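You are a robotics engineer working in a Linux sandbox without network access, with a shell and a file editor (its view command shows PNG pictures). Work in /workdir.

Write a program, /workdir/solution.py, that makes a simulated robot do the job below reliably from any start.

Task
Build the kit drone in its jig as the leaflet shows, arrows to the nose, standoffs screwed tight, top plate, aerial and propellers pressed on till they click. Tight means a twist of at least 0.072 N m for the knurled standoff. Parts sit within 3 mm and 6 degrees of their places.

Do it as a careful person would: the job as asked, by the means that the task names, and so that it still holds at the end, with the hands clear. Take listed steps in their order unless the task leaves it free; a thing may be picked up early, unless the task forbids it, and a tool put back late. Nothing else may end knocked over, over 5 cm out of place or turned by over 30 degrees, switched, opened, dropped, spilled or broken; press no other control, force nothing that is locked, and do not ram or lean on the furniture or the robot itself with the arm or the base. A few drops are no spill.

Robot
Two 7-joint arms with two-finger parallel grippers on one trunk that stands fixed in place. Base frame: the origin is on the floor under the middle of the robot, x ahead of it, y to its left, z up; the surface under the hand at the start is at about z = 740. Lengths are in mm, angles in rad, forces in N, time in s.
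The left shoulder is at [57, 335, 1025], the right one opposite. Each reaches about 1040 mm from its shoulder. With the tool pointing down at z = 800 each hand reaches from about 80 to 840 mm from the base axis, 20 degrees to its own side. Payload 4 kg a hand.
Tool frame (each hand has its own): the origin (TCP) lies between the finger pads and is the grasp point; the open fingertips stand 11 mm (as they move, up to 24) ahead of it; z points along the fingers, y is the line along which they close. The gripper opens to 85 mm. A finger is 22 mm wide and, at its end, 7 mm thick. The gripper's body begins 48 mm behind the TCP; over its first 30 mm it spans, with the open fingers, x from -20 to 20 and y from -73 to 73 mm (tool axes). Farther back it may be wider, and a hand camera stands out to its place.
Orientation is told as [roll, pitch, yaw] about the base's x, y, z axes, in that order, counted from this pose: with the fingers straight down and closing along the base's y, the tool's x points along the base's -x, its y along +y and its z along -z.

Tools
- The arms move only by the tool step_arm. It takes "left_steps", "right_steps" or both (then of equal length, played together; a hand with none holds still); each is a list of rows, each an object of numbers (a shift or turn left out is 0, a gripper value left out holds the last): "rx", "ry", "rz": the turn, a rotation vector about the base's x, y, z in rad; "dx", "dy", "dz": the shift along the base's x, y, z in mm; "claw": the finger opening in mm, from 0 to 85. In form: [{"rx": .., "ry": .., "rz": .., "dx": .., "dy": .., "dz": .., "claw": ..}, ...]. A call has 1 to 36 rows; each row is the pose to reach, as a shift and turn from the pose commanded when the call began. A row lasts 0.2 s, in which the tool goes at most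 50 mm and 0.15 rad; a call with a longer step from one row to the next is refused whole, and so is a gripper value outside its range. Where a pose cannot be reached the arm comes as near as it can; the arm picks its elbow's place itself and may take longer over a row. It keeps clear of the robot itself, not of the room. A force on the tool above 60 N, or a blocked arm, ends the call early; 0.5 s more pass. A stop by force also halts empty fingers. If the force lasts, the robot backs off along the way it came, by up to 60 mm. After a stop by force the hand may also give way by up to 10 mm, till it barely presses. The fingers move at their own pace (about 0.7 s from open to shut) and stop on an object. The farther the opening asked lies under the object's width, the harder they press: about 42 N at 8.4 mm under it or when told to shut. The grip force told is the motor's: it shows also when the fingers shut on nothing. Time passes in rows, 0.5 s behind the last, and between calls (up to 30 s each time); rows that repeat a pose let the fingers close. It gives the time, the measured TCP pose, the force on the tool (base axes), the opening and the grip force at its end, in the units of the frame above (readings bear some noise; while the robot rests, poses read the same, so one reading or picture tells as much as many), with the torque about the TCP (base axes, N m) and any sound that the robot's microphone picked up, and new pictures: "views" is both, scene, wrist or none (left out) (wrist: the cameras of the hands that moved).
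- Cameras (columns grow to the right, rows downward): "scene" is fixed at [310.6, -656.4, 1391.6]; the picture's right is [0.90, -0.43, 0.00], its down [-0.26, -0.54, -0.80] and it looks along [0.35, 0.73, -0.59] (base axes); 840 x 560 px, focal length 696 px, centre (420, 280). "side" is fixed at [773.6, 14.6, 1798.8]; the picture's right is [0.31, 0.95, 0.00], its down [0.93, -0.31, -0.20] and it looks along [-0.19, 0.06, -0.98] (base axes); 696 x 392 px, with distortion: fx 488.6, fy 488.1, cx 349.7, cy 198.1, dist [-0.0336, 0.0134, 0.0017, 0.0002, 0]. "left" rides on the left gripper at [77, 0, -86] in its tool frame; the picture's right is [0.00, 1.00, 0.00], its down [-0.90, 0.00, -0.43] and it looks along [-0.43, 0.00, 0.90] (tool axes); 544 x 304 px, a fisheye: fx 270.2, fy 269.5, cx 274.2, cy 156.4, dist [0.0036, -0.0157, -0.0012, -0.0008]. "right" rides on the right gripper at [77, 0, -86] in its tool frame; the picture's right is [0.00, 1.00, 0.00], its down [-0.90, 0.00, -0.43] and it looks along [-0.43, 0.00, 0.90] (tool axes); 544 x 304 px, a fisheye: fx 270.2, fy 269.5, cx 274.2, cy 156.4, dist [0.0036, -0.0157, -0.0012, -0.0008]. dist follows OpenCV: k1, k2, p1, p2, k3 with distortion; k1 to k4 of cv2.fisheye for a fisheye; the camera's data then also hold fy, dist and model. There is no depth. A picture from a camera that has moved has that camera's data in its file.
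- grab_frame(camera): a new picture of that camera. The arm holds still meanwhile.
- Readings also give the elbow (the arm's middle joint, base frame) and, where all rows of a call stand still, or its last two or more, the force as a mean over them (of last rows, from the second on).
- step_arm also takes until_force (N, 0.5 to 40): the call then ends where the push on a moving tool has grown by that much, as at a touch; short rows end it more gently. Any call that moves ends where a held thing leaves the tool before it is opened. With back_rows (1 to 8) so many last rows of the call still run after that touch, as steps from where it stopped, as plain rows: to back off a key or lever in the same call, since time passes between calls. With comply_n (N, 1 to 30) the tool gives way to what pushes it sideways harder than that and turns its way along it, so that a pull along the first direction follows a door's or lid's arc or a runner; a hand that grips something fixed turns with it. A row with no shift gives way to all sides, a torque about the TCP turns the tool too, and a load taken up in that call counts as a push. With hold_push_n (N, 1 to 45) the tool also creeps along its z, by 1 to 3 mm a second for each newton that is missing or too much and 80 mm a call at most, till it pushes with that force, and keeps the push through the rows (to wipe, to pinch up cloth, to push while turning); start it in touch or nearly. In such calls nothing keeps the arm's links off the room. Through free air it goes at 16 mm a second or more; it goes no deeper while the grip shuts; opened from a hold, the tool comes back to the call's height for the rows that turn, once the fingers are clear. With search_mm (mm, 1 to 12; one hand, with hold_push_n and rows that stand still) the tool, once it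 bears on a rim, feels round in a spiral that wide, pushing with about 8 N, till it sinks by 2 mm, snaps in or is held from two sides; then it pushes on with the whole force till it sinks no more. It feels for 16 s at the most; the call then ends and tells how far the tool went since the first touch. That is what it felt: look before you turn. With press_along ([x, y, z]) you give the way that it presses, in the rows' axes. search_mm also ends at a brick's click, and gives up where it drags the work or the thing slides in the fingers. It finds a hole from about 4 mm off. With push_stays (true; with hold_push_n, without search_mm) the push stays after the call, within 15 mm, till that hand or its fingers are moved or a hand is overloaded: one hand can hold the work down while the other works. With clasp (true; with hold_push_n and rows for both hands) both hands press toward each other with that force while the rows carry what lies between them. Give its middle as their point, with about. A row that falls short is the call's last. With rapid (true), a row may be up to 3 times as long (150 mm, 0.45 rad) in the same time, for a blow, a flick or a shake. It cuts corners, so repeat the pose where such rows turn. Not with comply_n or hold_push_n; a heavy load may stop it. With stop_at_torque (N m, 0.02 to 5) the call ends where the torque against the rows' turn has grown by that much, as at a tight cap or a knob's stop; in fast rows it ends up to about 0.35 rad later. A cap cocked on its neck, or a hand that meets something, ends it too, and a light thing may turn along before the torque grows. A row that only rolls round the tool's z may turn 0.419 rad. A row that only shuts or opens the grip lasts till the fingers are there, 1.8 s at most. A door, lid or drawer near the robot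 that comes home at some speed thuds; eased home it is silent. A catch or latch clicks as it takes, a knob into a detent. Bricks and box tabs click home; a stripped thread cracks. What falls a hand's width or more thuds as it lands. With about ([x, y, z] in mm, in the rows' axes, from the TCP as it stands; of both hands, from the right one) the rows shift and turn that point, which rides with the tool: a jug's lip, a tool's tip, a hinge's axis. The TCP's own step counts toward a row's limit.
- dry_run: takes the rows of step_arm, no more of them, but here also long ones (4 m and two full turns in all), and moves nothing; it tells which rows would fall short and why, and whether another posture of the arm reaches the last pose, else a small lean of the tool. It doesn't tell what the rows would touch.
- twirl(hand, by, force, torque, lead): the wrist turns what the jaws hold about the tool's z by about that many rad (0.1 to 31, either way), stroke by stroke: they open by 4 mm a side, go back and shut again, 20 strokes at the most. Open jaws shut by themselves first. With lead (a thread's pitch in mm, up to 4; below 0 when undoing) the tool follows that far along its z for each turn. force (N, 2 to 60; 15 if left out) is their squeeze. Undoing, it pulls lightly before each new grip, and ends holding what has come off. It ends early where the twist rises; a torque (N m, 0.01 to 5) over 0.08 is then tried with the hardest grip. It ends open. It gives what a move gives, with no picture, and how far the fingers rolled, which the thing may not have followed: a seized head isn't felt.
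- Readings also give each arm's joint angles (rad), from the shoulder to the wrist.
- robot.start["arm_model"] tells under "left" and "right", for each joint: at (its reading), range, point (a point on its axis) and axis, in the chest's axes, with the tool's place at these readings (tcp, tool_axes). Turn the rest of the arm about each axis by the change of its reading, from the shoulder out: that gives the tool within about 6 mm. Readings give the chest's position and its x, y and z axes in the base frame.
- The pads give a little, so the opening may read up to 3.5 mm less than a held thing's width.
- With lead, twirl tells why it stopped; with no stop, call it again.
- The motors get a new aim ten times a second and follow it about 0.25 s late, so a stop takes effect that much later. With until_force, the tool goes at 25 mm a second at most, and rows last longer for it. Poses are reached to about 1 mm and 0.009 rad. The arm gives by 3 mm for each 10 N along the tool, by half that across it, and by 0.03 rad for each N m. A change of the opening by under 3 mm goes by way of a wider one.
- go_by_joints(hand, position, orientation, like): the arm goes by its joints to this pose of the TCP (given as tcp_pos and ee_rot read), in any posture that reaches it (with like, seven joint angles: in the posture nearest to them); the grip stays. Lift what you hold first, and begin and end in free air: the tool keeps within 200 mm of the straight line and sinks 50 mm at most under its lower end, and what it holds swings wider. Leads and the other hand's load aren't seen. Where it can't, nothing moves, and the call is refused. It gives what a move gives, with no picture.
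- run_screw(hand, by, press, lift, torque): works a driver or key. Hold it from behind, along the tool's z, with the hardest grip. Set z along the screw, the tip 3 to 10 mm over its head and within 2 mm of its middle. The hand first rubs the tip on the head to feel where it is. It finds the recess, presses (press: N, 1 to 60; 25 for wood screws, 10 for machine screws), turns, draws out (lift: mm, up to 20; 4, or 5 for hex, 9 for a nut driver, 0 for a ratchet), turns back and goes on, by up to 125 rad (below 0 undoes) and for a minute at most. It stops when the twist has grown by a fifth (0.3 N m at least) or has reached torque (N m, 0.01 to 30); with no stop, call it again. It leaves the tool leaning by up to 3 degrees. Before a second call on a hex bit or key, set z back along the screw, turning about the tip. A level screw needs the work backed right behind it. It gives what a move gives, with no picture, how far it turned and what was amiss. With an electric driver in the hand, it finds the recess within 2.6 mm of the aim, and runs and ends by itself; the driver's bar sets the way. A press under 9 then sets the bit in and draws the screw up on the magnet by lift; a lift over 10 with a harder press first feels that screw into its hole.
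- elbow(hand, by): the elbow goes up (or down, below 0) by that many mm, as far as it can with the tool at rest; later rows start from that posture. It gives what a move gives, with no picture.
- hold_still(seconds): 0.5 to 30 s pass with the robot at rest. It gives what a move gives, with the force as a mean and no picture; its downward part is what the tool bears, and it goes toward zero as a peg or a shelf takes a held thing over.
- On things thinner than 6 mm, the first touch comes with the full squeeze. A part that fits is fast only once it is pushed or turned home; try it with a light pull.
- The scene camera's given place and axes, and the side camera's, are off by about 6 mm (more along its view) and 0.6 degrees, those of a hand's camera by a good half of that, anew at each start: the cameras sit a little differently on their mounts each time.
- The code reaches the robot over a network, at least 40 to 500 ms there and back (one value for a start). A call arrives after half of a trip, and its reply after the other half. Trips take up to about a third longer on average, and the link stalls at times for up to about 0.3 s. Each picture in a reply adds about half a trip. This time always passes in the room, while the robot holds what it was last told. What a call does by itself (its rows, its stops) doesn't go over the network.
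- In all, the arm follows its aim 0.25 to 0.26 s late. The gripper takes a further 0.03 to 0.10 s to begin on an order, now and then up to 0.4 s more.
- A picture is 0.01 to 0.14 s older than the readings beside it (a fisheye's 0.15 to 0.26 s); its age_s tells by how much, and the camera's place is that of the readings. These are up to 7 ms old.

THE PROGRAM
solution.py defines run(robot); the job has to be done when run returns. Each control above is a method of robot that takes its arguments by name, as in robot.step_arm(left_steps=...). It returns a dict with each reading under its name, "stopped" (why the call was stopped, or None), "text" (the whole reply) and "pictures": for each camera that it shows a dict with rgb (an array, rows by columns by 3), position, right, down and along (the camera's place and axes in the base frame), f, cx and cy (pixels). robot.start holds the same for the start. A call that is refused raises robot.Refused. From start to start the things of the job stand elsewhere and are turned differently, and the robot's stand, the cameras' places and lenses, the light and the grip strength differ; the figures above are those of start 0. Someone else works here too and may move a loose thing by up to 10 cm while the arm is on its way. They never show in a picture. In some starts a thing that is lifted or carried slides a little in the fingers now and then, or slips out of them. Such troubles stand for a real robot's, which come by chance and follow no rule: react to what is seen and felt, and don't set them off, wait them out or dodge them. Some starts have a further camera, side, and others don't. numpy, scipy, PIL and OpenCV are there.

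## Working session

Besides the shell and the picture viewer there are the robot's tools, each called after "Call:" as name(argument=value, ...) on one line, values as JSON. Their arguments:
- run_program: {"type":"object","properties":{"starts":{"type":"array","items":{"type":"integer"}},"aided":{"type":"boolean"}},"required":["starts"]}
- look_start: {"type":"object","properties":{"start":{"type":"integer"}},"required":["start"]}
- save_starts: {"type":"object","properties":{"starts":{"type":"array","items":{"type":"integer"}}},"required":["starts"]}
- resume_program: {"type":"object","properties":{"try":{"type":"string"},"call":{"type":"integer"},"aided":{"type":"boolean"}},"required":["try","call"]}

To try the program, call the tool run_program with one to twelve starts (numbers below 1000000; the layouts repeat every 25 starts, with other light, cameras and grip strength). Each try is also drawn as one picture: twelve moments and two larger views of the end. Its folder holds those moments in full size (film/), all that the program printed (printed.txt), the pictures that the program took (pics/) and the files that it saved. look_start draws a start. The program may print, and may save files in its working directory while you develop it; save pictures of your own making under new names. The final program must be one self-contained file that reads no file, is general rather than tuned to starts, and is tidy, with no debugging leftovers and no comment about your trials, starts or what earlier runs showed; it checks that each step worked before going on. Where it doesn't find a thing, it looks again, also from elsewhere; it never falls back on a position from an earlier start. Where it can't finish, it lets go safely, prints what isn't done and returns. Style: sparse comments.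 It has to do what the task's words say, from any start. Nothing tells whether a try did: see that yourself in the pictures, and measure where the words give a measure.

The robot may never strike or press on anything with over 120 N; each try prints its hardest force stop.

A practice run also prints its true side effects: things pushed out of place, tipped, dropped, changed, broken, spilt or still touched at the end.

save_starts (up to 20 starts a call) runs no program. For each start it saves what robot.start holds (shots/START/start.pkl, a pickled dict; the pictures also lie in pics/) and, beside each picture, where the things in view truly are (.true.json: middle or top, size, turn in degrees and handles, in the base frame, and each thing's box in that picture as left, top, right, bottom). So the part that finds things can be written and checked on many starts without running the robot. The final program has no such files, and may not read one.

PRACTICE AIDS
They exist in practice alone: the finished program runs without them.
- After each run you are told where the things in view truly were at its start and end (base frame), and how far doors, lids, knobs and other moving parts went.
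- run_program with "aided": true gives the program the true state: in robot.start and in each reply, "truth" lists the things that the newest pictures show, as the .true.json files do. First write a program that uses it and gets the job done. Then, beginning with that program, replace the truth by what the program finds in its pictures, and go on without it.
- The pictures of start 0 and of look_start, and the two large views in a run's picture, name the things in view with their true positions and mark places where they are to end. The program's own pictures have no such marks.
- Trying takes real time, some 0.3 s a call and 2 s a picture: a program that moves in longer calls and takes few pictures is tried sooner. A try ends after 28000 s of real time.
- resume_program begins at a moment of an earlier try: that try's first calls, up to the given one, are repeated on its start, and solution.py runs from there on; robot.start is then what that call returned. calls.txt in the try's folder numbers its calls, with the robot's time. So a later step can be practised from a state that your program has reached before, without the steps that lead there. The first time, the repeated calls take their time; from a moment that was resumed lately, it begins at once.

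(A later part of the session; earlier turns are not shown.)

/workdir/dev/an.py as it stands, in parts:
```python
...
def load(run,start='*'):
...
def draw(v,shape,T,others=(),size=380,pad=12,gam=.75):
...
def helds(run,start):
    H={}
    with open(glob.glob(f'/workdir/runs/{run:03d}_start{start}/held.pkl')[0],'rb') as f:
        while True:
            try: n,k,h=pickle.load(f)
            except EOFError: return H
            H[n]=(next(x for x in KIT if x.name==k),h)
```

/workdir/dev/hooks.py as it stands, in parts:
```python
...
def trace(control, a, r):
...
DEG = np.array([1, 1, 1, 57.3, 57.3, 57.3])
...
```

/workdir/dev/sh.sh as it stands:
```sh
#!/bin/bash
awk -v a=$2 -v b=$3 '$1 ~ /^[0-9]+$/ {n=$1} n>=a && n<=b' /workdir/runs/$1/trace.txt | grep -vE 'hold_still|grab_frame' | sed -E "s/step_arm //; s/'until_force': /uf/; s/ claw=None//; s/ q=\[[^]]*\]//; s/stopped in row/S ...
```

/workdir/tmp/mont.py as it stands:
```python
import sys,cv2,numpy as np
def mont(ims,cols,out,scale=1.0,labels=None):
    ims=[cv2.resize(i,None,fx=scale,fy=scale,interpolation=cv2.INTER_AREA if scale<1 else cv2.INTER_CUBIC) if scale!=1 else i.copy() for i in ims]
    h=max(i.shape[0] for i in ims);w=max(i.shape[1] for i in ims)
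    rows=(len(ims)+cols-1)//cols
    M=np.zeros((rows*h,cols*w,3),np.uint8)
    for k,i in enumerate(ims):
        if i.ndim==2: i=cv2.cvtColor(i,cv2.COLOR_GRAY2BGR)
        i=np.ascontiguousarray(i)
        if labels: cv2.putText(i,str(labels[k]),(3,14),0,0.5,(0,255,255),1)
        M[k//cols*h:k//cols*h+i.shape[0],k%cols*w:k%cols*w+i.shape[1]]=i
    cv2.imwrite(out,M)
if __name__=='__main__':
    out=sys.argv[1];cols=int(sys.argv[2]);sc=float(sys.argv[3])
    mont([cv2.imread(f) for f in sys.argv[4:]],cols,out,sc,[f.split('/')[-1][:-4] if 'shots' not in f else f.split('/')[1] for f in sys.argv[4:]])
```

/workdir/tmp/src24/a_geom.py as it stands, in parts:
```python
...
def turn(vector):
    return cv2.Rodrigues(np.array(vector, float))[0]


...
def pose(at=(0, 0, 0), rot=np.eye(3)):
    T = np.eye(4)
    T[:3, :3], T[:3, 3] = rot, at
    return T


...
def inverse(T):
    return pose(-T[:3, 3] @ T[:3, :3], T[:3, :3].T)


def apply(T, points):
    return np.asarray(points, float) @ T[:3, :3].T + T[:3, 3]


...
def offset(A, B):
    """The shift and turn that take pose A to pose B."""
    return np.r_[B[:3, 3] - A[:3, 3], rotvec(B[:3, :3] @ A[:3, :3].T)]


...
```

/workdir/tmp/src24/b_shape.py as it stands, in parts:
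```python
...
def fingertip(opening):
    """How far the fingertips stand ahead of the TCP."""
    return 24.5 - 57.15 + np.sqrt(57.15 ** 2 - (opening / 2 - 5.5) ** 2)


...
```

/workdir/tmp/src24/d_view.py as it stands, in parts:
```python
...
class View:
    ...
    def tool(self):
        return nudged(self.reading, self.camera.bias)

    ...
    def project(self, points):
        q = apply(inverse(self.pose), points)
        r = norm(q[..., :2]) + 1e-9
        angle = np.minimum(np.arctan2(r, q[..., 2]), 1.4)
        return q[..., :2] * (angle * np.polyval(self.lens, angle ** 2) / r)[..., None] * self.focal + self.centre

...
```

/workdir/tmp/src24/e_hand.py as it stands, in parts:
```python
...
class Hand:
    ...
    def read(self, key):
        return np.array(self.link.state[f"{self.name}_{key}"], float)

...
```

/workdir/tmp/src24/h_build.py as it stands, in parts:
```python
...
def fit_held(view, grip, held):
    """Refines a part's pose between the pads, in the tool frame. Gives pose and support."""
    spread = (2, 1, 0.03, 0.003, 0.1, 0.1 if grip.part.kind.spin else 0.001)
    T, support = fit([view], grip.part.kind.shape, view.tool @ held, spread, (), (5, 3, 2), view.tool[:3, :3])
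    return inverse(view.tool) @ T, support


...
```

```bash
cd /workdir && bash dev/sh.sh 024_start216 588 612 200; grep -hE '^# hold (motor board|flight)' runs/02[34]_*/trace.txt | tr '\n' ';'; echo; for s in 219:485:489 220:462:466 216:593:597; do IFS=: read a b c <<< $s; awk -v b=$b -v c=$c '$1>=b && $1<=c && $1 ~ /^[0-9]+$/ {printf "%s %s %s; ", $1, $2, $3}' runs/024_start$a/trace.txt; echo; done; cat dev/an.py
```

```text
# spot motor board True 0.73 [529.89 175.37 739.94] yaw=179.8 tilt=0.2 [ 0.15 -0.52 -0.64]
# plan motor board left 1.13 0.00 w=37.6
589 left n=2 d=[ 0.2 -0.43 -10.18] claw=51.6 p=[530.0,175.5,814.6] r=[0.0,-0.002,1.569] F=[-1.2,0.7,0.2] M=[-0.01,-0.03,0.0] o=52.1 g=0.0 
# hover motor board 0.69 [-0.01 0.09 0.01 0. -0. 0.16]
592 left n=11 {uf4} d=[ 0.03 0.01 -50.05] p=[530.6,176.5,764.8] r=[0.0,-0.002,1.573] F=[0.3,0.1,-0.6] M=[-0.03,0.0,0.01] o=52.1 g=0.1 
593 left n=2 d=[0. 0. 0.] claw=28.6 p=[530.5,176.4,765.1] r=[0.0,-0.002,1.566] F=[-0.5,0.6,-0.1] M=[-0.02,0.01,-0.01] o=37.5 g=19.2 
# taken motor board 0.68 [-0.17 0.05 0. -0.03 -0.48 0.16] 595
596 left n=5 {uf15} d=[ 0. 0. 25.] p=[530.2,176.6,790.7] r=[0.0,-0.002,1.566] F=[0.6,-0.1,-0.1] M=[-0.01,0.01,-0.01] o=37.5 g=19.1 
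597 left n=13 d=[ 80.79 -254.95 19.13] p=[536.5,159.6,839.5] r=[-0.002,0.005,1.56] F=[-2.0,-2.4,0.3] M=[0.37,-0.12,0.02] o=25.8 g=0.0 ST 4 : the held thing left the tool; the commanded pose is now the
# SETBACK the left hand did not get through (ST 4 : the held thing left the tool; the commanded pose is now the measured one)
598 left n=2 d=[0. 0. 0.] claw=37.8 p=[537.1,162.9,839.4] r=[-0.005,0.002,1.569] F=[-0.1,0.4,-0.6] M=[0.0,-0.02,0.0] o=38.7 g=0.0 
599 left n=5 d=[-0.09 0.21 40. ] p=[536.6,164.5,879.8] r=[-0.005,0.002,1.569] F=[-0.2,0.0,-0.3] M=[-0.01,0.02,0.0] o=38.7 g=0.0 
# plan motor board right 1.28 0.00 w=37.6
600 left n=10 {uf5} d=[-116.31 395.81 120.16] p=[420.0,561.7,1000.3] r=[-0.004,0.0,2.469] F=[-0.2,0.1,0.0] M=[-0.01,0.02,0.01] o=37.9 g=0.1 
601 right n=17 d=[ 116.31 718.54 -171.21] p=[532.5,157.4,831.8] r=[0.0,-0.004,-2.986] F=[-0.3,-0.1,0.4] M=[0.01,0.02,0.02] o=84.9 g=0.1 
604 right n=12 d=[ 0.26 0.09 -0.2 ] p=[537.4,157.3,829.6] r=[0.0,0.0,-1.384] F=[0.9,0.6,0.0] M=[-0.01,0.0,0.01] o=84.9 g=0.1 
# spot motor board True 0.08 [534.78 158.55 741.24] yaw=-178.2 tilt=0.4 [-1.48 0.14 -3.64]
607 right n=9 d=[-16.73 -16.55 -3.8 ] p=[519.1,140.9,825.1] r=[0.291,-0.054,-0.597] F=[-0.1,0.2,0.0] M=[0.01,0.01,-0.02] o=84.9 g=0.0 
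# spot motor board True 0.08 [536.33 158.35 743.07] yaw=177.1 tilt=0.4 [ 0.07 -0.05 -1.8 ]
610 right n=4 d=[10.8 11.04 93.38] p=[529.0,152.6,922.0] r=[0.049,-0.009,-0.581] F=[-0.7,0.5,0.7] M=[0.01,-0.04,-0.01] o=84.9 g=0.0 
# hold motor board 0.62 0.11 456;# hold flight controller 0.67 0.19 487;# hold motor board 0.69 0.09 445;# hold flight controller 0.68 0.14 475;# hold motor board 0.56 0.17 466;# hold flight controller 0.66 0.19 494;# hold motor board 0.60 0.18 461;# hold flight controller 0.67 0.17 489;# hold motor board 0.58 0.12 607;# hold flight controller 0.68 0.20 637;# hold motor board 0.67 0.07 460;# hold flight controller 0.71 0.11 488;# hold motor board 0.56 0.27 516;# hold flight controller 0.65 0.12 544;# hold motor board 0.58 0.17 473;# hold flight controller 0.63 0.12 504;# hold motor board 0.56 0.07 464;# hold flight controller 0.69 0.32 511;# hold motor board 0.64 0.11 479;# hold flight controller 0.69 0.17 510;
485 t=1255.7 step_arm; 486 t=1257.1 hold_still; 487 t=1257.1 grab_frame; 488 t=1259.6 step_arm; 489 t=1265.6 step_arm; 
462 t=1149.9 step_arm; 463 t=1151.0 hold_still; 464 t=1151.0 grab_frame; 465 t=1152.9 step_arm; 466 t=1157.1 step_arm; 
593 t=1376.6 step_arm; 594 t=1377.7 hold_still; 595 t=1377.7 grab_frame; 596 t=1379.6 step_arm; 597 t=1381.0 step_arm; 
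import pickle,sys,time,glob,os
os.chdir('/workdir');sys.path.insert(0,'/workdir/tmp')
from mont import mont
for f in sorted(glob.glob('src/*.py')): exec(compile(open(f).read(),f,'exec'))
np.set_printoptions(suppress=True,precision=2,linewidth=170)
rad=np.radians;DEG=np.array([1,1,1,57.3,57.3,57.3])
def note(*a): print('#',*a)
def show(T): return f"{T[:3, 3]} yaw={np.degrees(heading(T)):.1f} tilt={np.degrees(np.arccos(np.clip(T[2, 2], -1, 1))):.1f}"
def load(run,start='*'):
    V={};cams={h:Camera() for h in HANDS}
    with open(glob.glob(f'/workdir/runs/{run:03d}_start{start}/views.pkl')[0],'rb') as f:
        while True:
            try: p=pickle.load(f)
            except EOFError: break
            p['rgb']=cv2.imdecode(p['rgb'],1);c=cams[p['hand']];c.mount,c.bias=p.get('cal',(c.mount,c.bias))
            v=View(p,c,p['opening']);v.hand=p['hand'];v.p=p;v.n=p['n'];V[v.n]=v
    return V
def draw(v,shape,T,others=(),size=380,pad=12,gam=.75):
    e=Edges(v,shape,T,others,2)
    uv=v.project(apply(T,shape.corners)).clip(-20,v.size+20);lo=uv.min(0)-pad;hi=uv.max(0)+pad;s=size/(hi-lo).max();lo=(lo+hi)/2-size/s/2
    im=cv2.warpAffine(v.rgb[...,::-1],np.array([[s,0,-lo[0]*s],[0,s,-lo[1]*s]]),(size,size),flags=cv2.INTER_CUBIC)
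    im=(255*(im/255.)**gam).astype(np.uint8)
    ok=(e.strength*np.exp(-.5*(e.found/.7)**2)).max(1) if len(e.at) else []
    for p,o in zip(e.pixel,ok): cv2.circle(im,tuple(((p-lo)*s*8).astype(int)),6,(0,255,0) if o>.3 else (255,0,255),-1,cv2.LINE_AA,3)
    cv2.putText(im,str(v.n),(3,14),0,.5,(0,255,255))
    return im
def raw(V,ns,cols=3,out='tmp/a.png',sc=1): mont([V[n].rgb[...,::-1] for n in ns],cols,out,sc,ns)
S17=(102,103,105,109,110,114,115,116,117,122,123,124)
def truths(V):
    TR={}
    for v in V:
        for t in v.p['truth'] or []:
            if not any(n==t['name'] and norm(np.array(c)-t['centre'])<3 for n,c in TR): TR[(t['name'],tuple(t['centre']))]=t
    return TR
def truejig(V): return [flat(c[0]-160,c[1]+235,750,np.pi) for n,c in truths(V) if 'aerial' in n][0]
def truepose(t):
    n=t['name'];c=np.array(t['centre']);z=t['foot_top_z'][0];y=rad(t['yaw'])
    if 'arm' in n: return flat(*c[:2],z,y)@pose(X*-41)
    if 'prop' in n: return pose(c,turn(Z*y)@turn(X*rad(t['tilt'])))@pose(Z*-5)
    return flat(*c[:2],z,y-np.pi/2)@pose(X*{'bottom plate':3,'top plate':-8,'flight camera':-4}.get(n,0))
_SH={}
def trueshapes(n):
    if not _SH: _SH.update({'bottom plate':[Shape(bottom_solids())],'motor arm':[Shape(arm_solids(c)) for c in(BLUE,ORANGE)],'motor board':[Shape(board_solids(GREEN))],'flight controller':[Shape(board_solids(RED))],'flight camera':[Shape(camera_solids())],'knurled standoff':[Shape(standoff_solids())],'top plate':[Shape(top_solids())],'plug-in aerial':[Shape(aerial_solids())],'push-on propeller':[Shape(propeller_solids(c)) for c in(BLUE,ORANGE)]})
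    return _SH[n]

def cams(V): return [next(v.camera for v in V if v.hand==h) for h in HANDS]
def load17(s):
    V=list(load(17,s).values());M=pickle.load(open('tmp/mounts17.pkl','rb'))[s]
    for c,(m,b) in zip(cams(V),M[0]): c.mount,c.bias=m,b
    return V,M[1]
def helds(run,start):
    H={}
    with open(glob.glob(f'/workdir/runs/{run:03d}_start{start}/held.pkl')[0],'rb') as f:
        while True:
            try: n,k,h=pickle.load(f)
            except EOFError: return H
            H[n]=(next(x for x in KIT if x.name==k),h)
```

```bash
cd /workdir && cat > tmp/sl.py <<'E'
exec(open('/workdir/dev/an.py').read())
import re
ims=[]
for d in sorted(glob.glob('runs/02[34]_start*')):
    run,start=int(d[5:8]),int(d.split('start')[1])
    L=open(d+'/trace.txt').read().split('\n')
    ns=[int(L[i-1].split()[-1]) for i,l in enumerate(L) if ('has slid' in l or l.startswith('# slid')) and L[i-1].startswith('# hold')]
    if not ns: continue
    V=load(run,start);H=helds(run,start)
    for n in ns[:4]:
        k,h=H[n];v=V[n]
        class G: pass
        g=G();g.part=G();g.part.kind=k
        now,sup=max((fit_held(v,g,pose((x,0,z),turn(Y*p))@h) for x in(-3,3) for z in (0,4) for p in (-.2,-.1,0,.1,.2)),key=lambda f:f[1])
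        # motion of the point that lay at the pinch
        tip=np.array([0,0,fingertip(v.opening)-3]);m=apply(now@inverse(h),tip)-tip
        print(start,n,k.name,f'{sup:.2f}',m,(offset(h,now)*DEG)[3:],round(v.opening,1),[l for l in L if l.startswith('# hold') and l.endswith(f' {n}')][0][-16:])
        if start==204: ims+=[draw(v,k.shape,v.tool@h),draw(v,k.shape,v.tool@now)]
mont(ims,4,'tmp/a.png',1)
E
python3 tmp/sl.py
```

```text
106 718 blue propeller 0.30 [ 0.48 -0.14 -0.45] [ 0.28 10.19 -2.96] 14.0 er 0.24 1.81 718
107 534 top plate 0.70 [-0.31 -0.05  3.05] [-0.02 -3.94 -0.15] 51.9 te 0.50 3.25 534
107 585 aerial 0.61 [-2.05  0.14  4.05] [-0.19 -0.27 -0.  ] 16.0 al 0.52 2.03 585
204 220 orange arm 0.52 [ 2.06  0.08 -2.33] [-0.01  2.46  0.24] 12.6 rm 0.52 2.37 220
204 243 orange arm 0.51 [ 1.96  0.12 -2.27] [0.02 2.4  0.28] 12.7 rm 0.51 2.23 243
204 266 orange arm 0.52 [ 2.36  0.11 -2.8 ] [0.02 2.94 0.27] 12.7 rm 0.52 2.52 266
204 347 orange arm 0.51 [ 2.2   0.12 -2.52] [-0.01  2.66  0.32] 12.4 rm 0.51 2.58 347
208 115 bottom plate 0.33 [-0.21 -1.38  4.28] [ 0.72 -6.65 -3.25] 14.2 te 0.18 3.28 115
208 173 blue arm 0.57 [ 0.56  0.18 -2.52] [ 0.18 -8.96  0.22] 12.3 rm 0.24 0.47 173
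208 211 blue arm 0.56 [ 0.    0.06 -1.96] [-0.17 -9.63 -0.13] 12.3 rm 0.25 0.89 211
208 308 orange arm 0.58 [ 0.13  0.02 -1.92] [-0.08 -9.69 -0.08] 12.3 rm 0.30 1.72 308
212 144 blue arm 0.64 [-0.19 -0.02  1.12] [0.05 2.54 0.12] 12.4 rm 0.62 1.99 144
213 116 bottom plate 0.53 [-0.44  0.23  0.81] [ 0.27 -6.67 -0.36] 12.9 te 0.32 4.14 116
213 225 orange arm 0.47 [0.07 0.13 0.98] [-0.13 -1.11 -0.24] 12.4 rm 0.46 2.24 225
213 619 top plate 0.61 [-0.51 -0.01  3.01] [-0.27 -1.98 -0.57] 52.0 te 0.51 3.06 619
216 116 bottom plate 0.47 [-3.41 -0.66  3.39] [ 0.92  3.37 -3.62] 13.9 te 0.22 3.02 116
216 139 bottom plate 0.57 [-2.57 -0.17  2.33] [ 1.67 -0.93 -1.54] 14.2 te 0.35 4.07 139
216 196 blue arm 0.58 [ 0.92 -0.04 -2.58] [-0.12 -8.87  0.19] 12.4 rm 0.27 3.83 196
216 263 orange arm 0.68 [ 1.05  0.06 -0.31] [-0.02  5.48  0.15] 12.4 rm 0.59 2.45 263
217 300 standoff 0.27 [-3.15  0.02  4.26] [-0.02  2.48 -0.  ] 11.6 ff 0.25 0.29 300
218 596 aerial 0.51 [0.   0.07 0.07] [0.08 4.31 0.  ] 15.9 al 0.42 2.74 596
219 174 orange arm 0.69 [0.78 0.18 0.62] [0.12 6.56 0.04] 12.8 rm 0.61 3.88 174
219 197 orange arm 0.70 [ 0.64 -0.05  1.44] [ 0.06  7.53 -0.03] 12.2 rm 0.55 5.09 197
220 305 standoff 0.44 [-1.82  0.12  3.99] [ 0.    1.18 -0.  ] 11.6 ff 0.42 2.81 305
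```

View /workdir/tmp/a.png

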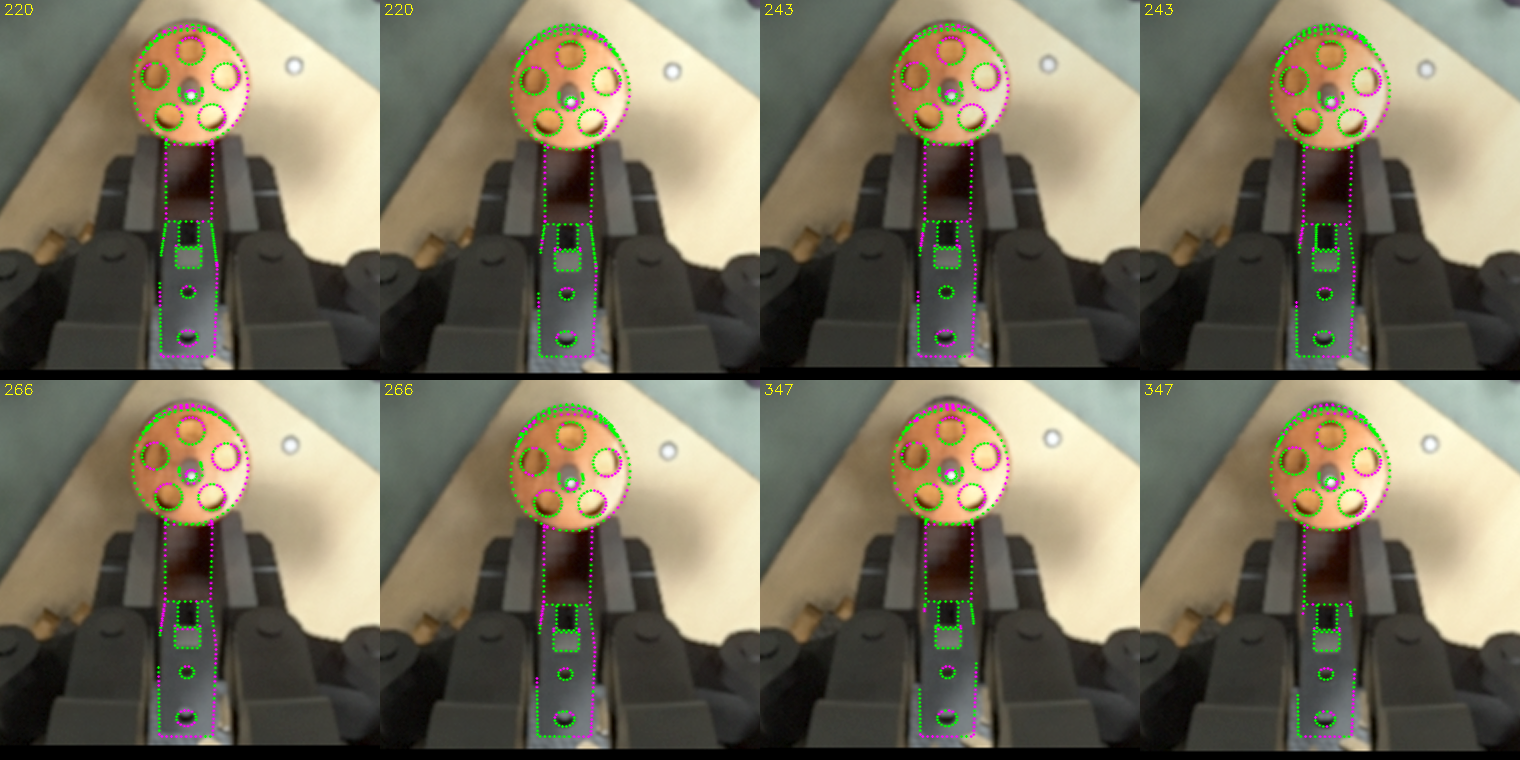

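```bash
cd /workdir && bash dev/sh.sh 024_start204 233 246 200;  grep -E '^# (plan|hold|taken|SETBACK)' runs/024_start204/trace.txt | sed -E 's/ +/ /g' | sed -n '18,50p'
```

```text
233 left n=9 d=[ 0.55 -4.61 -18.58] claw=26.0 p=[416.1,-173.5,817.9] r=[0.0,0.3,1.573] F=[0.8,-0.5,0.1] M=[0.0,0.05,-0.02] o=26.2 g=0.1 
# hover orange arm 0.55 [-0.04 -0.05 -0.03 0.05 0.01 -0.17]
236 left n=11 {uf4} d=[ -0.11 -0.09 -50.01] p=[416.2,-174.6,767.5] r=[0.003,0.298,1.572] F=[0.2,-0.4,0.3] M=[0.02,-0.03,0.0] o=26.2 g=0.1 
237 left n=2 d=[0. 0. 0.] claw=3.0 p=[416.3,-174.6,767.7] r=[0.004,0.298,1.575] F=[0.9,0.1,1.2] M=[-0.03,0.02,-0.01] o=12.7 g=31.1 
# taken orange arm 0.54 [-1.07 -0.09 0.02 0.02 -1.88 0.28] 239
240 left n=5 {uf15} d=[ 0. 0. 25.] p=[414.9,-173.7,792.7] r=[0.004,0.298,1.575] F=[-0.5,-0.3,-0.6] M=[-0.03,0.04,0.06] o=12.7 g=30.6 
241 left n=16 d=[306.25 136.87 15.5 ] p=[721.0,-37.3,807.7] r=[-0.003,0.295,2.18] F=[-1.4,0.5,0.0] M=[0.0,0.01,0.01] o=12.7 g=30.4 
# hold orange arm 0.51 2.23 243
# SETBACK the orange arm has slid in the fingers
244 left n=16 d=[-306.71 -137.69 -20.63] p=[414.8,-175.1,788.3] r=[0.004,0.299,1.573] F=[-1.0,-0.4,0.7] M=[0.0,-0.04,0.01] o=12.3 g=30.7 
245 left n=9 {uf3} d=[ 0.01 0.01 -21.03] p=[414.8,-175.9,767.9] r=[0.004,0.299,1.573] F=[0.6,-0.2,-0.5] M=[0.03,0.02,-0.01] o=12.3 g=31.0 ST 9 : force
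246 left n=2 d=[0. 0. 0.] claw=26.0 p=[414.8,-175.9,767.9] r=[0.004,0.299,1.573] F=[1.2,-0.7,1.5] M=[0.01,0.0,-0.01] o=26.4 g=0.2 
# plan orange arm left 0.52 0.36 w=12
# taken orange arm 0.54 [-1.28 0.18 0.02 0.03 -1.67 -0.12] 216
# hold orange arm 0.52 2.37 220
# SETBACK the orange arm has slid in the fingers
# plan orange arm left 0.41 0.36 w=12
# plan orange arm left 0.42 0.36 w=12
# taken orange arm 0.54 [-1.07 -0.09 0.02 0.02 -1.88 0.28] 239
# hold orange arm 0.51 2.23 243
# SETBACK the orange arm has slid in the fingers
# plan orange arm left 0.42 0.37 w=12
# plan orange arm left 0.42 0.36 w=12
# taken orange arm 0.55 [-1.25 -0.01 0.02 0.06 -1.98 0.16] 262
# hold orange arm 0.52 2.52 266
# SETBACK the orange arm has slid in the fingers
# plan orange arm left 0.55 0.36 w=12
# plan orange arm left 0.42 0.36 w=12
# taken orange arm 0.59 [-1.41 0.08 0.01 0.03 -1.66 -0. ] 343
# hold orange arm 0.51 2.58 347
# SETBACK the orange arm has slid in the fingers
# plan orange arm left 0.41 0.36 w=12
# plan orange arm left 0.42 0.36 w=12
# taken orange arm 0.58 [-1.07 0.55 0.02 0.05 -1.85 -0.53] 366
# hold orange arm 0.53 2.62 370
# SETBACK the orange arm has slid in the fingers
# plan orange arm left 0.41 0.36 w=12
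# plan orange arm left 0.42 0.36 w=12
# taken orange arm 0.58 [-1.26 0.6 0.01 0.07 -2.13 -0.58] 389
# hold orange arm 0.50 2.75 393
# SETBACK the orange arm has slid in the fingers
# plan orange arm left 0.55 0.36 w=12
# plan orange arm left 0.42 0.36 w=12
# taken orange arm 0.59 [-1.61 0.29 -0. -0.08 -1.56 -0.2 ] 470
# hold orange arm 0.50 2.36 474
```

```bash
cd /workdir; n=$(grep 'CHECKPOINT 5' runs/024_start212/trace.txt | awk '{print $5}'); bash dev/sh.sh 024_start212 $((n+16)) $((n+52)) 260; grep -E '^# (strokes|screw|inspect)' runs/024_start212/trace.txt | sed -E 's/ +/ /g' | head -24 | cut -c1-130
```

```text
# taken standoff 0.54 [-0.51 0.3 0. -0.04 0.03 0. ] 279
280 right n=5 {uf15} d=[ 0. 0. 25.] p=[631.3,-118.7,802.0] r=[0.002,-0.002,2.677] F=[-0.6,-0.5,-0.9] M=[0.02,0.0,-0.03] o=11.5 g=17.0 
281 right n=8 d=[-104.4 120.52 15.62] p=[527.9,3.4,816.3] r=[-0.002,-0.002,2.925] F=[-0.3,-0.5,0.2] M=[-0.01,0.0,0.0] o=11.5 g=16.7 
# hold standoff 0.48 0.30 283
# sight 0.54 [ 0.31 -0.34 -0.02 -0.05 -0.02 0.04]
284 right n=3 {uf6} d=[ 0.25 -0.44 -8.96] p=[526.3,0.9,808.1] r=[-0.002,-0.002,2.923] F=[-0.3,-0.1,1.4] M=[-0.02,-0.02,0.0] o=11.5 g=17.0 
285 right n=14 {uf6} d=[ 0.11 -0.02 -16.67] p=[527.1,1.4,799.1] r=[0.0,-0.002,2.923] F=[0.5,0.1,0.3] M=[0.01,0.01,0.01] o=11.5 g=17.0 ST 11 : force
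# peck standoff [0 0] [0.26 0.6 4.57] [0.5 0.1 0.3] None
286 right n=2 d=[0. 0. 0.] claw=26.0 p=[527.1,1.4,799.1] r=[0.0,-0.002,2.923] F=[-0.2,0.0,1.1] M=[0.0,-0.01,-0.03] o=26.0 g=0.1 
287 right n=4 d=[ 0.09 -0.03 35. ] p=[526.9,1.1,834.9] r=[-0.002,-0.002,2.923] F=[0.0,-0.5,0.1] M=[-0.01,0.0,0.0] o=26.0 g=0.0 
288 right n=27 d=[ 0.33 -0.13 -6.75] claw=22.0 p=[526.7,1.2,828.3] r=[0.0,0.002,0.117] F=[0.3,0.3,0.8] M=[-0.01,0.0,0.01] o=21.9 g=0.0 
289 right n=7 {uf4} d=[ 0.09 -0.09 -30.15] p=[527.3,1.1,797.4] r=[0.0,0.004,0.115] F=[0.0,-0.1,-0.1] M=[-0.02,0.0,-0.04] o=21.9 g=0.1 
290 right n=14 {'stop_at_torque': 0.04} d=[0. 0. 0.] claw=8.5 p=[527.4,0.7,797.9] r=[0.0,0.0,1.133] F=[0.6,0.0,-0.1] M=[-0.01,-0.03,0.01] o=12.1 g=7.2 
291 right n=15 d=[-0.04 -0.05 -0.05] claw=19.0 p=[527.8,0.2,797.6] r=[0.0,0.002,0.118] F=[-0.7,0.8,0.3] M=[0.0,-0.02,0.02] o=19.6 g=0.1 
292 right n=14 {'stop_at_torque': 0.04} d=[0. 0. 0.] claw=8.5 p=[527.1,1.5,797.8] r=[0.003,-0.002,1.131] F=[-0.6,0.3,-0.7] M=[-0.06,0.02,0.02] o=11.9 g=8.5 
293 right n=15 d=[-0.06 -0.06 -0.06] claw=19.0 p=[528.2,1.5,797.4] r=[0.003,0.0,0.117] F=[0.0,-0.1,-0.5] M=[0.0,0.0,0.0] o=19.3 g=0.0 
294 right n=14 {'stop_at_torque': 0.04} d=[0. 0. 0.] claw=8.5 p=[527.1,1.1,797.8] r=[0.002,-0.002,1.134] F=[-0.1,0.0,0.9] M=[-0.02,-0.04,0.0] o=11.6 g=8.6 
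295 right n=15 d=[-0.12 -0.17 -0.04] claw=19.0 p=[527.5,0.3,797.7] r=[0.002,0.002,0.114] F=[0.0,0.6,-0.1] M=[0.0,-0.03,0.02] o=19.3 g=0.0 
296 right n=14 {'stop_at_torque': 0.04} d=[0. 0. 0.] claw=8.5 p=[527.5,0.9,798.1] r=[-0.002,0.002,1.133] F=[0.5,-0.6,0.1] M=[-0.02,-0.04,0.02] o=11.6 g=9.5 
297 right n=15 d=[-0.09 0.03 -0.13] claw=19.0 p=[527.6,0.8,797.7] r=[-0.004,0.0,0.115] F=[-0.5,0.6,0.0] M=[0.0,-0.01,-0.01] o=19.1 g=0.1 
298 right n=14 {'stop_at_torque': 0.04} d=[0. 0. 0.] claw=8.5 p=[526.6,1.0,797.0] r=[0.0,-0.002,1.128] F=[0.0,0.2,-0.4] M=[0.02,-0.03,-0.01] o=12.3 g=9.3 
299 right n=15 d=[ 0.05 -0.06 0.06] claw=19.0 p=[527.2,0.6,797.4] r=[0.004,0.0,0.119] F=[-0.5,0.5,0.6] M=[-0.01,-0.05,0.02] o=18.9 g=0.3 
300 right n=14 {'stop_at_torque': 0.04} d=[0. 0. 0.] claw=8.5 p=[526.9,1.0,798.0] r=[0.0,0.0,1.135] F=[0.3,1.3,0.2] M=[0.14,-0.05,0.02] o=12.2 g=9.8 
301 right n=15 d=[ 0.06 -0.03 -0.07] claw=19.0 p=[526.8,-0.1,798.2] r=[-0.004,0.0,0.117] F=[-0.2,1.0,-0.6] M=[-0.02,0.02,-0.02] o=19.1 g=0.0 
302 right n=14 {'stop_at_torque': 0.04} d=[0. 0. 0.] claw=8.5 p=[526.7,0.9,797.7] r=[0.002,0.0,1.134] F=[-0.4,0.5,-0.2] M=[-0.03,0.02,0.0] o=12.1 g=9.3 
303 right n=15 d=[ 0.14 0.08 -0.13] claw=19.0 p=[527.4,0.7,797.6] r=[-0.004,0.002,0.119] F=[-0.1,-0.2,-0.7] M=[0.02,-0.02,0.01] o=19.1 g=0.1 
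304 right n=14 {'stop_at_torque': 0.04} d=[0. 0. 0.] claw=8.5 p=[527.0,0.8,797.2] r=[-0.002,0.0,-1.133] F=[0.4,0.1,-0.1] M=[0.0,-0.02,0.0] o=11.5 g=10.3 ST 5 : the torque grew by the amount asked; the commanded pose is now the measured one
# strokes 7
305 twirl right n=0 {'by': 6,'force': 25,'torque': 0.11,'lead': 0.8} p=[526.8,1.5,796.7] r=[0.009,-0.003,2.3] F=[-0.3,-0.5,0.1] M=[0.0,0.0,0.0] o=18.8 g=0.0 fingers rolled: 6.004 | strokes: 3
# screw None 6.004
306 right n=1 d=[ 0.42 -0.78 0.8 ] p=[526.2,0.6,797.5] r=[-0.004,0.0,2.3] F=[0.6,-0.2,-0.1] M=[-0.02,0.0,0.02] o=18.8 g=0.1 
307 twirl right n=0 {'by': 6,'force': 25,'torque': 0.11,'lead': 0.8} p=[527.6,1.0,798.3] r=[0.001,0.005,2.592] F=[0.0,-0.1,0.2] M=[-0.01,0.01,-0.01] o=18.8 g=0.1 fingers rolled: 6.004 | strokes: 4
# screw None 6.004
308 right n=1 d=[-0.38 -0.28 -0.8 ] p=[526.8,1.4,797.4] r=[0.001,0.005,2.592] F=[-0.7,-0.2,0.9] M=[-0.02,-0.01,0.01] o=18.8 g=0.1 
309 twirl right n=0 {'by': 6,'force': 25,'torque': 0.11,'lead': 0.8} p=[527.1,1.4,798.0] r=[0.002,0.0,2.878] F=[-0.2,0.5,-0.5] M=[0.01,-0.02,-0.03] o=18.8 g=0.0 fingers rolled: 6.004 | strokes: 4
# screw None 6.004
310 right n=1 d=[ 0.12 -0.68 -0.5 ] p=[526.9,0.1,797.0] r=[0.002,-0.002,2.878] F=[-0.4,-0.5,-0.2] M=[-0.01,-0.04,0.02] o=18.8 g=0.1 
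311 twirl right n=0 {'by': 6,'force': 25,'torque': 0.11,'lead': 0.8} p=[527.5,-1.5,797.1] r=[-0.007,-0.003,1.058] F=[0.0,0.1,0.2] M=[-0.01,0.0,-0.01] o=18.8 g=0.0 fingers rolled: 6.004 | strokes: 5
# screw None 6.004
312 right n=1 d=[-0.28 2.22 0.4 ] p=[526.8,1.1,797.4] r=[0.002,-0.002,1.056] F=[0.1,1.1,0.2] M=[-0.04,-0.01,0.02] o=18.8 g=0.0 
313 right n=3 d=[ 0. 0. 35.] p=[527.6,1.3,831.6] r=[0.002,-0.002,1.058] F=[1.2,0.0,0.6] M=[0.01,-0.05,0.01] o=18.8 g=0.0 
314 right n=1 d=[-0.3 -0.04 22.05] claw=85.0 p=[526.6,2.0,854.6] r=[-0.002,0.004,1.115] F=[-0.2,0.4,-0.2] M=[0.0,-0.01,0.01] o=85.2 g=0.1 
# inspect bottom plate 0.73 [-0.39 0.12 0.11 -0.03 -0.02 -0.03]
# inspect blue arm 0.72 [-0.6 0.79 0.05 -0. -0.03 -0.06]
# inspect orange arm 0.72 [-0.2 -0.43 -0.12 0.04 0.02 0.08]
# inspect orange arm 0.72 [-0.09 -0.45 -0.03 -0.02 0.01 1.05]
# inspect blue arm 0.78 [-0.32 0.74 -0.22 -0.02 -0. -0.18]
# strokes 7
# screw None 6.004
# screw None 6.004
# screw None 6.004
# screw None 6.004
# inspect standoff 0.60 [ 0.7 -0.58 0.35 0. -0. -3.78]
# strokes 0
# screw None 6.004
# screw None 6.004
# screw None 6.004
# screw None 6.004
# inspect standoff 0.67 [ 0.19 0.23 0.7 -0. 0. -2.56]
# strokes 0
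# screw None 6.004
# screw None 6.004
# screw None 6.004
# screw None 6.004
# inspect standoff 0.64 [-0.61 0.49 -0.02 -0. 0. -0.34]
# strokes 0
```

```bash
cd /workdir && bash dev/sh.sh 024_start220 474 512 170 | grep -vE 'claw=85'; grep -B4 'did not come up' runs/024_start216/trace.txt | cut -c1-300
```

```text
# spot motor board True 0.59 [607.58 24.32 762.41] yaw=169.7 tilt=20.9 [-4. 1.15 17.2 ]
# spot motor board True 0.64 [607.62 24.91 762.61] yaw=169.6 tilt=27.1 [0.05 0.6 0.2 ]
# plan motor board left 3.82 1.44 w=37.6
478 left n=8 d=[ -7. -10.46 -6.17] claw=41.6 p=[600.0,12.1,840.2] r=[-0.506,0.4,2.724] F=[1.4,-0.4,-0.1] M=[-0.02,0.04,0.01] o=41.1 g=0.1 
# hover motor board 0.75 [ 0.18 -0.02 0.02 0. 0. 0.07]
481 left n=11 {uf4} d=[ 0.08 -0.01 -50.08] p=[600.1,12.0,789.8] r=[-0.506,0.4,2.724] F=[0.7,-0.6,0.3] M=[0.02,-0.06,0.03] o=41.1 g=0.3 
482 left n=2 d=[0. 0. 0.] claw=28.6 p=[600.0,8.3,790.0] r=[-0.499,0.403,2.724] F=[0.7,-4.6,-0.1] M=[-0.11,-0.01,-0.01] o=28.9 g=2.2 
# taken motor board 0.31 [ 0.07 0.43 -0. 0. -3.49 -0.42] 484
# SETBACK the fingers did not close well on the motor board
485 left n=2 d=[0. 0. 0.] claw=40.9 p=[600.0,8.4,789.9] r=[-0.499,0.405,2.724] F=[0.4,0.3,0.3] M=[-0.01,0.0,-0.03] o=40.9 g=0.0 
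486 left n=5 d=[-20.31 -12.18 32.23] p=[579.6,0.2,822.2] r=[-0.504,0.398,2.723] F=[-0.1,0.3,0.4] M=[-0.01,-0.01,0.01] o=40.9 g=0.0 
487 left n=11 d=[27.58 22.83 23.81] p=[607.6,22.2,846.2] r=[-0.005,0.002,-2.695] F=[-0.1,0.3,0.5] M=[0.0,-0.02,-0.01] o=85.1 g=0.0 
# spot motor board True 0.66 [607.82 25.21 763.33] yaw=169.6 tilt=25.3 [0.2 0.29 0.71]
# plan motor board right 3.10 1.38 w=37.6
493 left n=14 {uf5} d=[-187.73 536.88 153.85] p=[420.8,558.9,999.1] r=[0.002,-0.002,-0.113] F=[0.4,-0.2,-0.1] M=[-0.02,-0.04,-0.02] o=85.1 g=0.1 
494 right n=14 d=[ 190.32 571.93 -159.22] claw=51.6 p=[609.8,11.8,839.9] r=[-0.466,-0.408,3.134] F=[0.7,-0.1,0.4] M=[-0.01,0.01,0.03] o=52.2 g=0.1 
# hover motor board 0.73 [ 0.13 0.32 0.02 -0.01 0.02 0.1 ]
497 right n=10 {uf4} d=[ 0.03 -0.02 -49.96] p=[610.9,10.7,790.1] r=[-0.468,-0.407,3.133] F=[0.2,-1.0,0.3] M=[-0.01,-0.02,0.0] o=52.2 g=0.0 
498 right n=2 d=[0. 0. 0.] claw=28.6 p=[611.0,7.6,789.1] r=[-0.461,-0.408,3.13] F=[-1.3,-4.0,0.3] M=[-0.06,0.03,0.04] o=29.7 g=2.4 
# taken motor board 0.19 [ 0.61 0.51 -0. -0.01 0.66 -0.12] 500
# SETBACK the fingers did not close well on the motor board
501 right n=2 d=[0. 0. 0.] claw=41.7 p=[611.0,7.4,789.1] r=[-0.459,-0.408,3.131] F=[-0.5,-0.8,-0.4] M=[0.01,-0.02,0.02] o=41.6 g=0.1 
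502 right n=5 d=[ 13.96 -18.19 32.77] p=[624.3,-7.2,822.4] r=[-0.471,-0.405,3.134] F=[0.4,0.4,0.0] M=[0.0,-0.01,0.0] o=41.6 g=0.1 
503 right n=15 d=[-204.4 -553.45 176.73] p=[421.2,-558.3,998.7] r=[-0.004,-0.002,2.299] F=[-1.2,-0.1,-0.6] M=[0.02,0.02,-0.05] o=41.6 g=0.1 
214 t=450.3 hold_still right n=0 {'seconds': 0.5} p=[362.4, 25.9, 766.2] r=[-0.002, 0.002, 1.372] F=[1.4, -0.4, 0.7] M=[0.01, 0.0, -0.03] o=12.4 g=22.6 
215 t=450.3 grab_frame right n=0 {} 
# taken blue arm 0.57 [ 0.33  0.03 -0.02  0.06  0.4  -0.13] 215
216 t=452.6 step_arm right n=5 {'until_force': 15} d=[ 0.  0. 25.] claw=None p=[361.9, 25.2, 790.9] r=[-0.002, 0.0, 1.372] F=[0.5, -0.7, 0.8] M=[-0.01, 0.0, -0.01] o=1.9 g=0.1 q=[1.127, 0.723, 0.401, 1.784, -0.401, 0.716, -2.279] stopped in row 5 (right hand): the held thing left the tool; the comma
# SETBACK the blue arm did not come up
```

```bash
cd /workdir && grep -hE 'twirl' runs/02[34]_*/trace.txt | grep -v 'strokes: [345]' | sed -E 's/.*M=(\[[^]]*\]).*g=[0-9.]+/\1/' | cut -c1-140 | sort | uniq -c | sort -rn | head -5; for d in runs/02[34]_*; do echo $d $(grep -E 'claw=3.0' $d/trace.txt | sed -E 's/.*(left|right) n=.* g=([0-9.]+).*/\1 \2/' | awk '{a[$1]=$2} END {print a["left"], a["right"]}') $(grep -c 'screw None' $d/trace.txt) $(grep -c 'screw the' $d/trace.txt); done
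cat > solution.py <<'E'
import numpy as np
def run(robot):
    def p(tag, r):
        print(tag, r['right_torque'], r['right_opening'], r['right_gripper_force'], r['stopped'], r.get('fingers rolled'), r.get('heard'), r['right_joint angles'][6])
    p('open', robot.step_arm(right_steps=[dict(claw=19)] * 2))
    for f, t in ((60, 0.11), (40, 0.11), (25, 0.11), (60, 0.09), (60, 0.08), (60, 0.11)):
        p(f'twirl {f} {t}', robot.twirl(hand='right', by=1.0, force=f, torque=t, lead=0.8))
    r = robot.hold_still(seconds=0.5)
    q = r['right_joint angles'][6]
    back = 2.0 - q
    n = int(abs(back) / 0.3) + 1
    p('back', robot.step_arm(right_steps=[dict(rz=back * (k + 1) / n) for k in range(n)]))
    for claw in (8.5, 3, 0):
        p(f'shut {claw}', robot.step_arm(right_steps=[dict(claw=claw)] * 4))
        p('turn', robot.step_arm(right_steps=[dict(rz=-0.03 * min(k + 1, 12)) for k in range(16)]))
        for _ in range(3): p('  hold', robot.hold_still(seconds=0.5))
        p('open', robot.step_arm(right_steps=[dict(claw=19)] * 2))
    for t in (0.06, 0.08, 0.09, 0.1, 0.11):
        robot.step_arm(right_steps=[dict(claw=0)] * 4)
        p(f'stop {t}', robot.step_arm(right_steps=[dict(rz=-0.02 * (k + 1)) for k in range(20)], stop_at_torque=t))
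        robot.step_arm(right_steps=[dict(claw=19)] * 2)
E
```

```text
      2 [0.01, 0.01, 0.0] fingers rolled: 0.192 | strokes: 2 | stopped: the twist at the wrist rose to the torque asked for
      2 [-0.01, 0.02, 0.0] fingers rolled: 0.209 | strokes: 2 | stopped: the twist at the wrist rose to the torque asked for
      1 [0.05, 0.03, -0.01] fingers rolled: 0.192 | strokes: 2 | stopped: the twist at the wrist rose to the torque asked for
      1 [0.04, 0.01, -0.07] fingers rolled: 0.314 | strokes: 2 | stopped: the twist at the wrist rose to the torque asked for
      1 [0.04, -0.02, 0.0] fingers rolled: 0.209 | strokes: 2 | stopped: the twist at the wrist rose to the torque asked for
runs/023_start106 20.9 19.4 0 4
runs/023_start107 28.9 26.5 0 4
runs/023_start114 27.4 33.3 0 4
runs/024_start200 34.2 28.2 0 4
runs/024_start204 28.1 0 0
runs/024_start208 26.0 24.0 0 4
runs/024_start210 35.1 28.5 0 4
runs/024_start212 17.3 17.1 48 0
runs/024_start213 34.7 30.8 0 4
runs/024_start216 20.5 17.4 0 4
runs/024_start217 20.3 0 4
runs/024_start218 35.4 29.4 0 4
runs/024_start219 26.4 30.4 0 4
runs/024_start220 26.6 26.7 0 4
runs/024_start221 24.3 24.2 0 4
```

Call:
resume_program(try="024_start212", call=304)

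```text
start 212: the program ran to its end; ended at 815 s after 42 calls; force stops 0; side effects: none; picture: runs/025_start212/film.png
truly, at the start (base frame, mm): bottom plate middle [717.0, 122.0, 751.0], turned 9.0 degrees; motor arm middle [611.0, 382.0, 756.0], turned 35.0 degrees; motor arm middle [692.0, 281.0, 756.0], turned -178.0 degrees; motor arm middle [382.0, 168.0, 756.0], turned -120.0 degrees; motor arm middle [398.0, 52.0, 756.0], turned 52.0 degrees; motor board middle [568.0, 170.0, 744.0], turned 161.0 degrees; flight controller middle [812.0, 276.0, 744.0], turned -36.0 degrees; flight camera middle [741.0, 353.0, 749.0], turned -121.0 degrees; knurled standoff middle [769.0, -285.0, 756.0], turned 158.0 degrees; knurled standoff middle [368.0, -38.0, 756.0], turned 165.0 degrees; knurled standoff middle [597.0, -314.0, 756.0], turned -115.0 degrees; knurled standoff middle [631.0, -120.0, 756.0], turned 143.0 degrees; top plate middle [726.0, -70.0, 756.0], turned 0.0 degrees; plug-in aerial middle [721.0, -215.0, 784.0], turned -90.0 degrees; push-on propeller middle [515.0, -220.0, 761.0], turned -90.0 degrees; push-on propeller middle [477.0, -220.0, 761.0], turned -90.0 degrees
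truly, at the end (base frame, mm): bottom plate middle [564.0, 20.0, 761.0], turned -90.0 degrees; motor arm middle [619.0, -32.0, 770.0], turned -54.0 degrees; motor arm middle [618.0, 73.0, 769.0], turned 56.0 degrees; motor arm middle [503.0, 72.0, 769.0], turned 126.0 degrees; motor arm middle [502.0, -32.0, 769.0], turned -127.0 degrees; motor board middle [568.0, 170.0, 744.0], turned 161.0 degrees; flight controller middle [812.0, 276.0, 744.0], turned -36.0 degrees; flight camera middle [741.0, 353.0, 749.0], turned -121.0 degrees; knurled standoff middle [769.0, -285.0, 756.0], turned 158.0 degrees; knurled standoff middle [368.0, -38.0, 756.0], turned 165.0 degrees; knurled standoff middle [597.0, -314.0, 756.0], turned -115.0 degrees; knurled standoff middle [526.0, 1.0, 774.0], turned 138.0 degrees; top plate middle [726.0, -70.0, 756.0], turned 0.0 degrees; plug-in aerial middle [721.0, -215.0, 784.0], turned -90.0 degrees; push-on propeller middle [515.0, -220.0, 761.0], turned -90.0 degrees; push-on propeller middle [477.0, -220.0, 761.0], turned -90.0 degrees
open [-0.03, 0.02, -0.03] 19.0 0.1 None None None 1.196
twirl 60 0.11 [0.01, -0.01, 0.01] 18.9 0.0 None 0.995 None 0.321
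twirl 40 0.11 [-0.01, 0.0, 0.02] 18.9 0.1 None 0.995 None -0.532
twirl 25 0.11 [-0.01, 0.01, 0.01] 18.9 0.0 None 0.995 None -1.391
twirl 60 0.09 [0.0, 0.02, 0.01] 18.9 0.0 the twist at the wrist rose to the torque asked for 0.035 None -1.449
twirl 60 0.08 [0.01, -0.01, 0.01] 18.9 0.1 the twist at the wrist rose to the torque asked for 0.367 None -1.88
twirl 60 0.11 [-0.02, 0.0, 0.02] 18.9 0.1 None 0.995 None -2.759
back [-0.01, 0.0, -0.01] 18.9 0.0 None None None 0.949
shut 8.5 [-0.01, 0.0, -0.01] 11.6 7.4 None None None 0.948
turn [0.02, 0.03, 0.01] 11.9 7.8 None None None 0.63
  hold [-0.02, 0.05, -0.01] 11.9 8.1 None None None 0.63
  hold [-0.02, 0.05, -0.01] 11.9 7.5 None None None 0.63
  hold [-0.01, 0.04, 0.04] 11.9 7.6 None None None 0.63
open [0.0, 0.0, 0.0] 19.5 0.0 None None None 0.623
shut 3 [0.0, 0.02, -0.01] 12.2 17.6 None None None 0.623
turn [0.0, 0.02, 0.02] 12.2 17.4 None None None 0.3
  hold [0.0, 0.0, 0.03] 12.2 17.9 None None None 0.3
  hold [0.0, 0.01, 0.02] 12.2 17.2 None None None 0.3
  hold [0.02, -0.03, 0.02] 12.2 17.4 None None None 0.3
open [0.0, 0.0, -0.05] 19.3 0.1 None None None 0.3
shut 0 [-0.02, -0.04, 0.02] 12.1 21.7 None None None 0.3
turn [-0.03, 0.03, 0.01] 11.6 22.1 None None None -0.037
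  hold [0.0, -0.01, 0.01] 11.6 21.6 None None None -0.037
  hold [-0.02, -0.03, 0.02] 11.6 21.6 None None None -0.037
  hold [-0.02, 0.0, 0.05] 11.6 21.8 None None None -0.037
open [0.01, -0.01, 0.01] 18.7 0.1 None None None -0.037
stop 0.06 [-0.01, -0.03, -0.05] 11.9 21.9 stopped in row 2 (right hand): the torque grew by the amount asked; the commanded pose is now the measured one None None -0.047
stop 0.08 [0.0, -0.02, -0.06] 12.1 21.8 stopped in row 3 (right hand): the torque grew by the amount asked; the commanded pose is now the measured one None None -0.07
stop 0.09 [0.03, -0.03, -0.01] 11.9 22.2 stopped in row 3 (right hand): the torque grew by the amount asked; the commanded pose is now the measured one None None -0.089
stop 0.1 [0.02, -0.04, 0.0] 12.2 22.2 stopped in row 3 (right hand): the torque grew by the amount asked; the commanded pose is now the measured one None None -0.112
stop 0.11 [0.0, 0.0, 0.02] 12.0 21.6 None None None -0.456
```

```bash
cd /workdir && grep -l crack runs/*/trace.txt; grep -H 'left the tool' runs/0*/trace.txt | grep -v SETBACK | sed -E 's/ p=.* o=/ o=/; s/q=.*stopped in//; s/: the held.*//; s#runs/##; s#/trace.txt##' | cut -c1-170; echo; grep -h '^# hold' runs/02[34]*/trace.txt | sed -E 's/(blue|orange) //; s/(bottom|top|motor|flight) /\1_/' | awk '{n[$3]++; if ($4<0.25||$5>1.7) b[$3]++; if ($5>0.7 && $5<=1.7) m[$3]++; if (!($3 in lo) || ($4<lo[$3] && $5<0.7)) lo[$3]=$4} END {for (k in n) print k, n[k], "slid", b[k]+0, "mid", m[k]+0, "lowest support", lo[k]}'
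```

```text
018_start101:903 t=1661.5 step_arm left n=5 {'until_force': 15} d=[ 0.  0. 25.] claw=None o=4.4 g=0.0  row 4 (left hand)
021_start106:415 t=994.7 step_arm right n=18 {} d=[-54.12 409.84  15.9 ] claw=None o=2.5 g=0.0  row 7 (right hand)
021_start106:443 t=1046.1 step_arm right n=4 {} d=[ 0.  0. 40.] claw=None o=5.8 g=0.0 stopped in row 3 (right hand)
021_start106:566 t=1348.2 step_arm left n=3 {'until_force': 10} d=[ 0.18 -0.06 -8.22] claw=None o=29.4 g=0.0 stopped in row 1 (left hand)
021_start106:630 t=1458.8 step_arm left n=21 {} d=[ 181.34 -252.4    18.79] claw=None o=29.1 g=0.0  row 4 (left hand)
024_start216:216 t=452.6 step_arm right n=5 {'until_force': 15} d=[ 0.  0. 25.] claw=None o=1.9 g=0.1  row 5 (right hand)
024_start216:265 t=526.1 step_arm right n=9 {'until_force': 3} d=[  0.01   0.11 -20.92] claw=None o=3.0 g=0.1  row 3 (right hand)
024_start216:597 t=1381.0 step_arm left n=13 {} d=[  80.79 -254.95   19.13] claw=None o=25.8 g=0.0  row 4 (left hand)
024_start219:489 t=1265.6 step_arm left n=27 {} d=[  21.67 -173.33   17.85] claw=None o=28.8 g=0.1  row 26 (left hand)
024_start220:466 t=1157.1 step_arm left n=18 {} d=[ -47.51 -302.25   18.75] claw=None o=28.6 g=0.1  row 18 (left hand)

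camera 10 slid 0 mid 6 lowest support 0.53
top_plate 12 slid 2 mid 0 lowest support 0.64
propeller 42 slid 1 mid 0 lowest support 0.57
motor_board 10 slid 0 mid 0 lowest support 0.56
arm 90 slid 17 mid 12 lowest support 0.24
aerial 22 slid 6 mid 1 lowest support 0.32
flight_controller 10 slid 0 mid 0 lowest support 0.63
bottom_plate 19 slid 4 mid 1 lowest support 0.54
standoff 57 slid 2 mid 8 lowest support 0.24
```

```bash
cd /workdir && cat > tmp/v.py <<'E'
exec(open('/workdir/dev/an.py').read())
ims=[]
V=load(24,204);H=helds(24,204)
for n in (239,262):
    k,h=H[n];v=V[n];ims.append(draw(v,k.shape,v.tool@h));ims.append(draw(V[n+4],k.shape,V[n+4].tool@h))
def crop(v,pt,r=55,size=380):
    c=v.project(np.array(pt,float));s=size/2/r
    return cv2.warpAffine(v.rgb[...,::-1],np.array([[s,0,size/2-c[0]*s],[0,s,size/2-c[1]*s]]),(size,size),flags=cv2.INTER_CUBIC)
V=load(24,219); ims+=[crop(V[n],(556,88,767),70) for n in (494,497)]
V=load(24,216); ims+=[crop(V[n],(513,162,759)) for n in (603,606)]
mont(ims,4,'tmp/a.png',1)
E
python3 tmp/v.py
```

```text
(no output)
```

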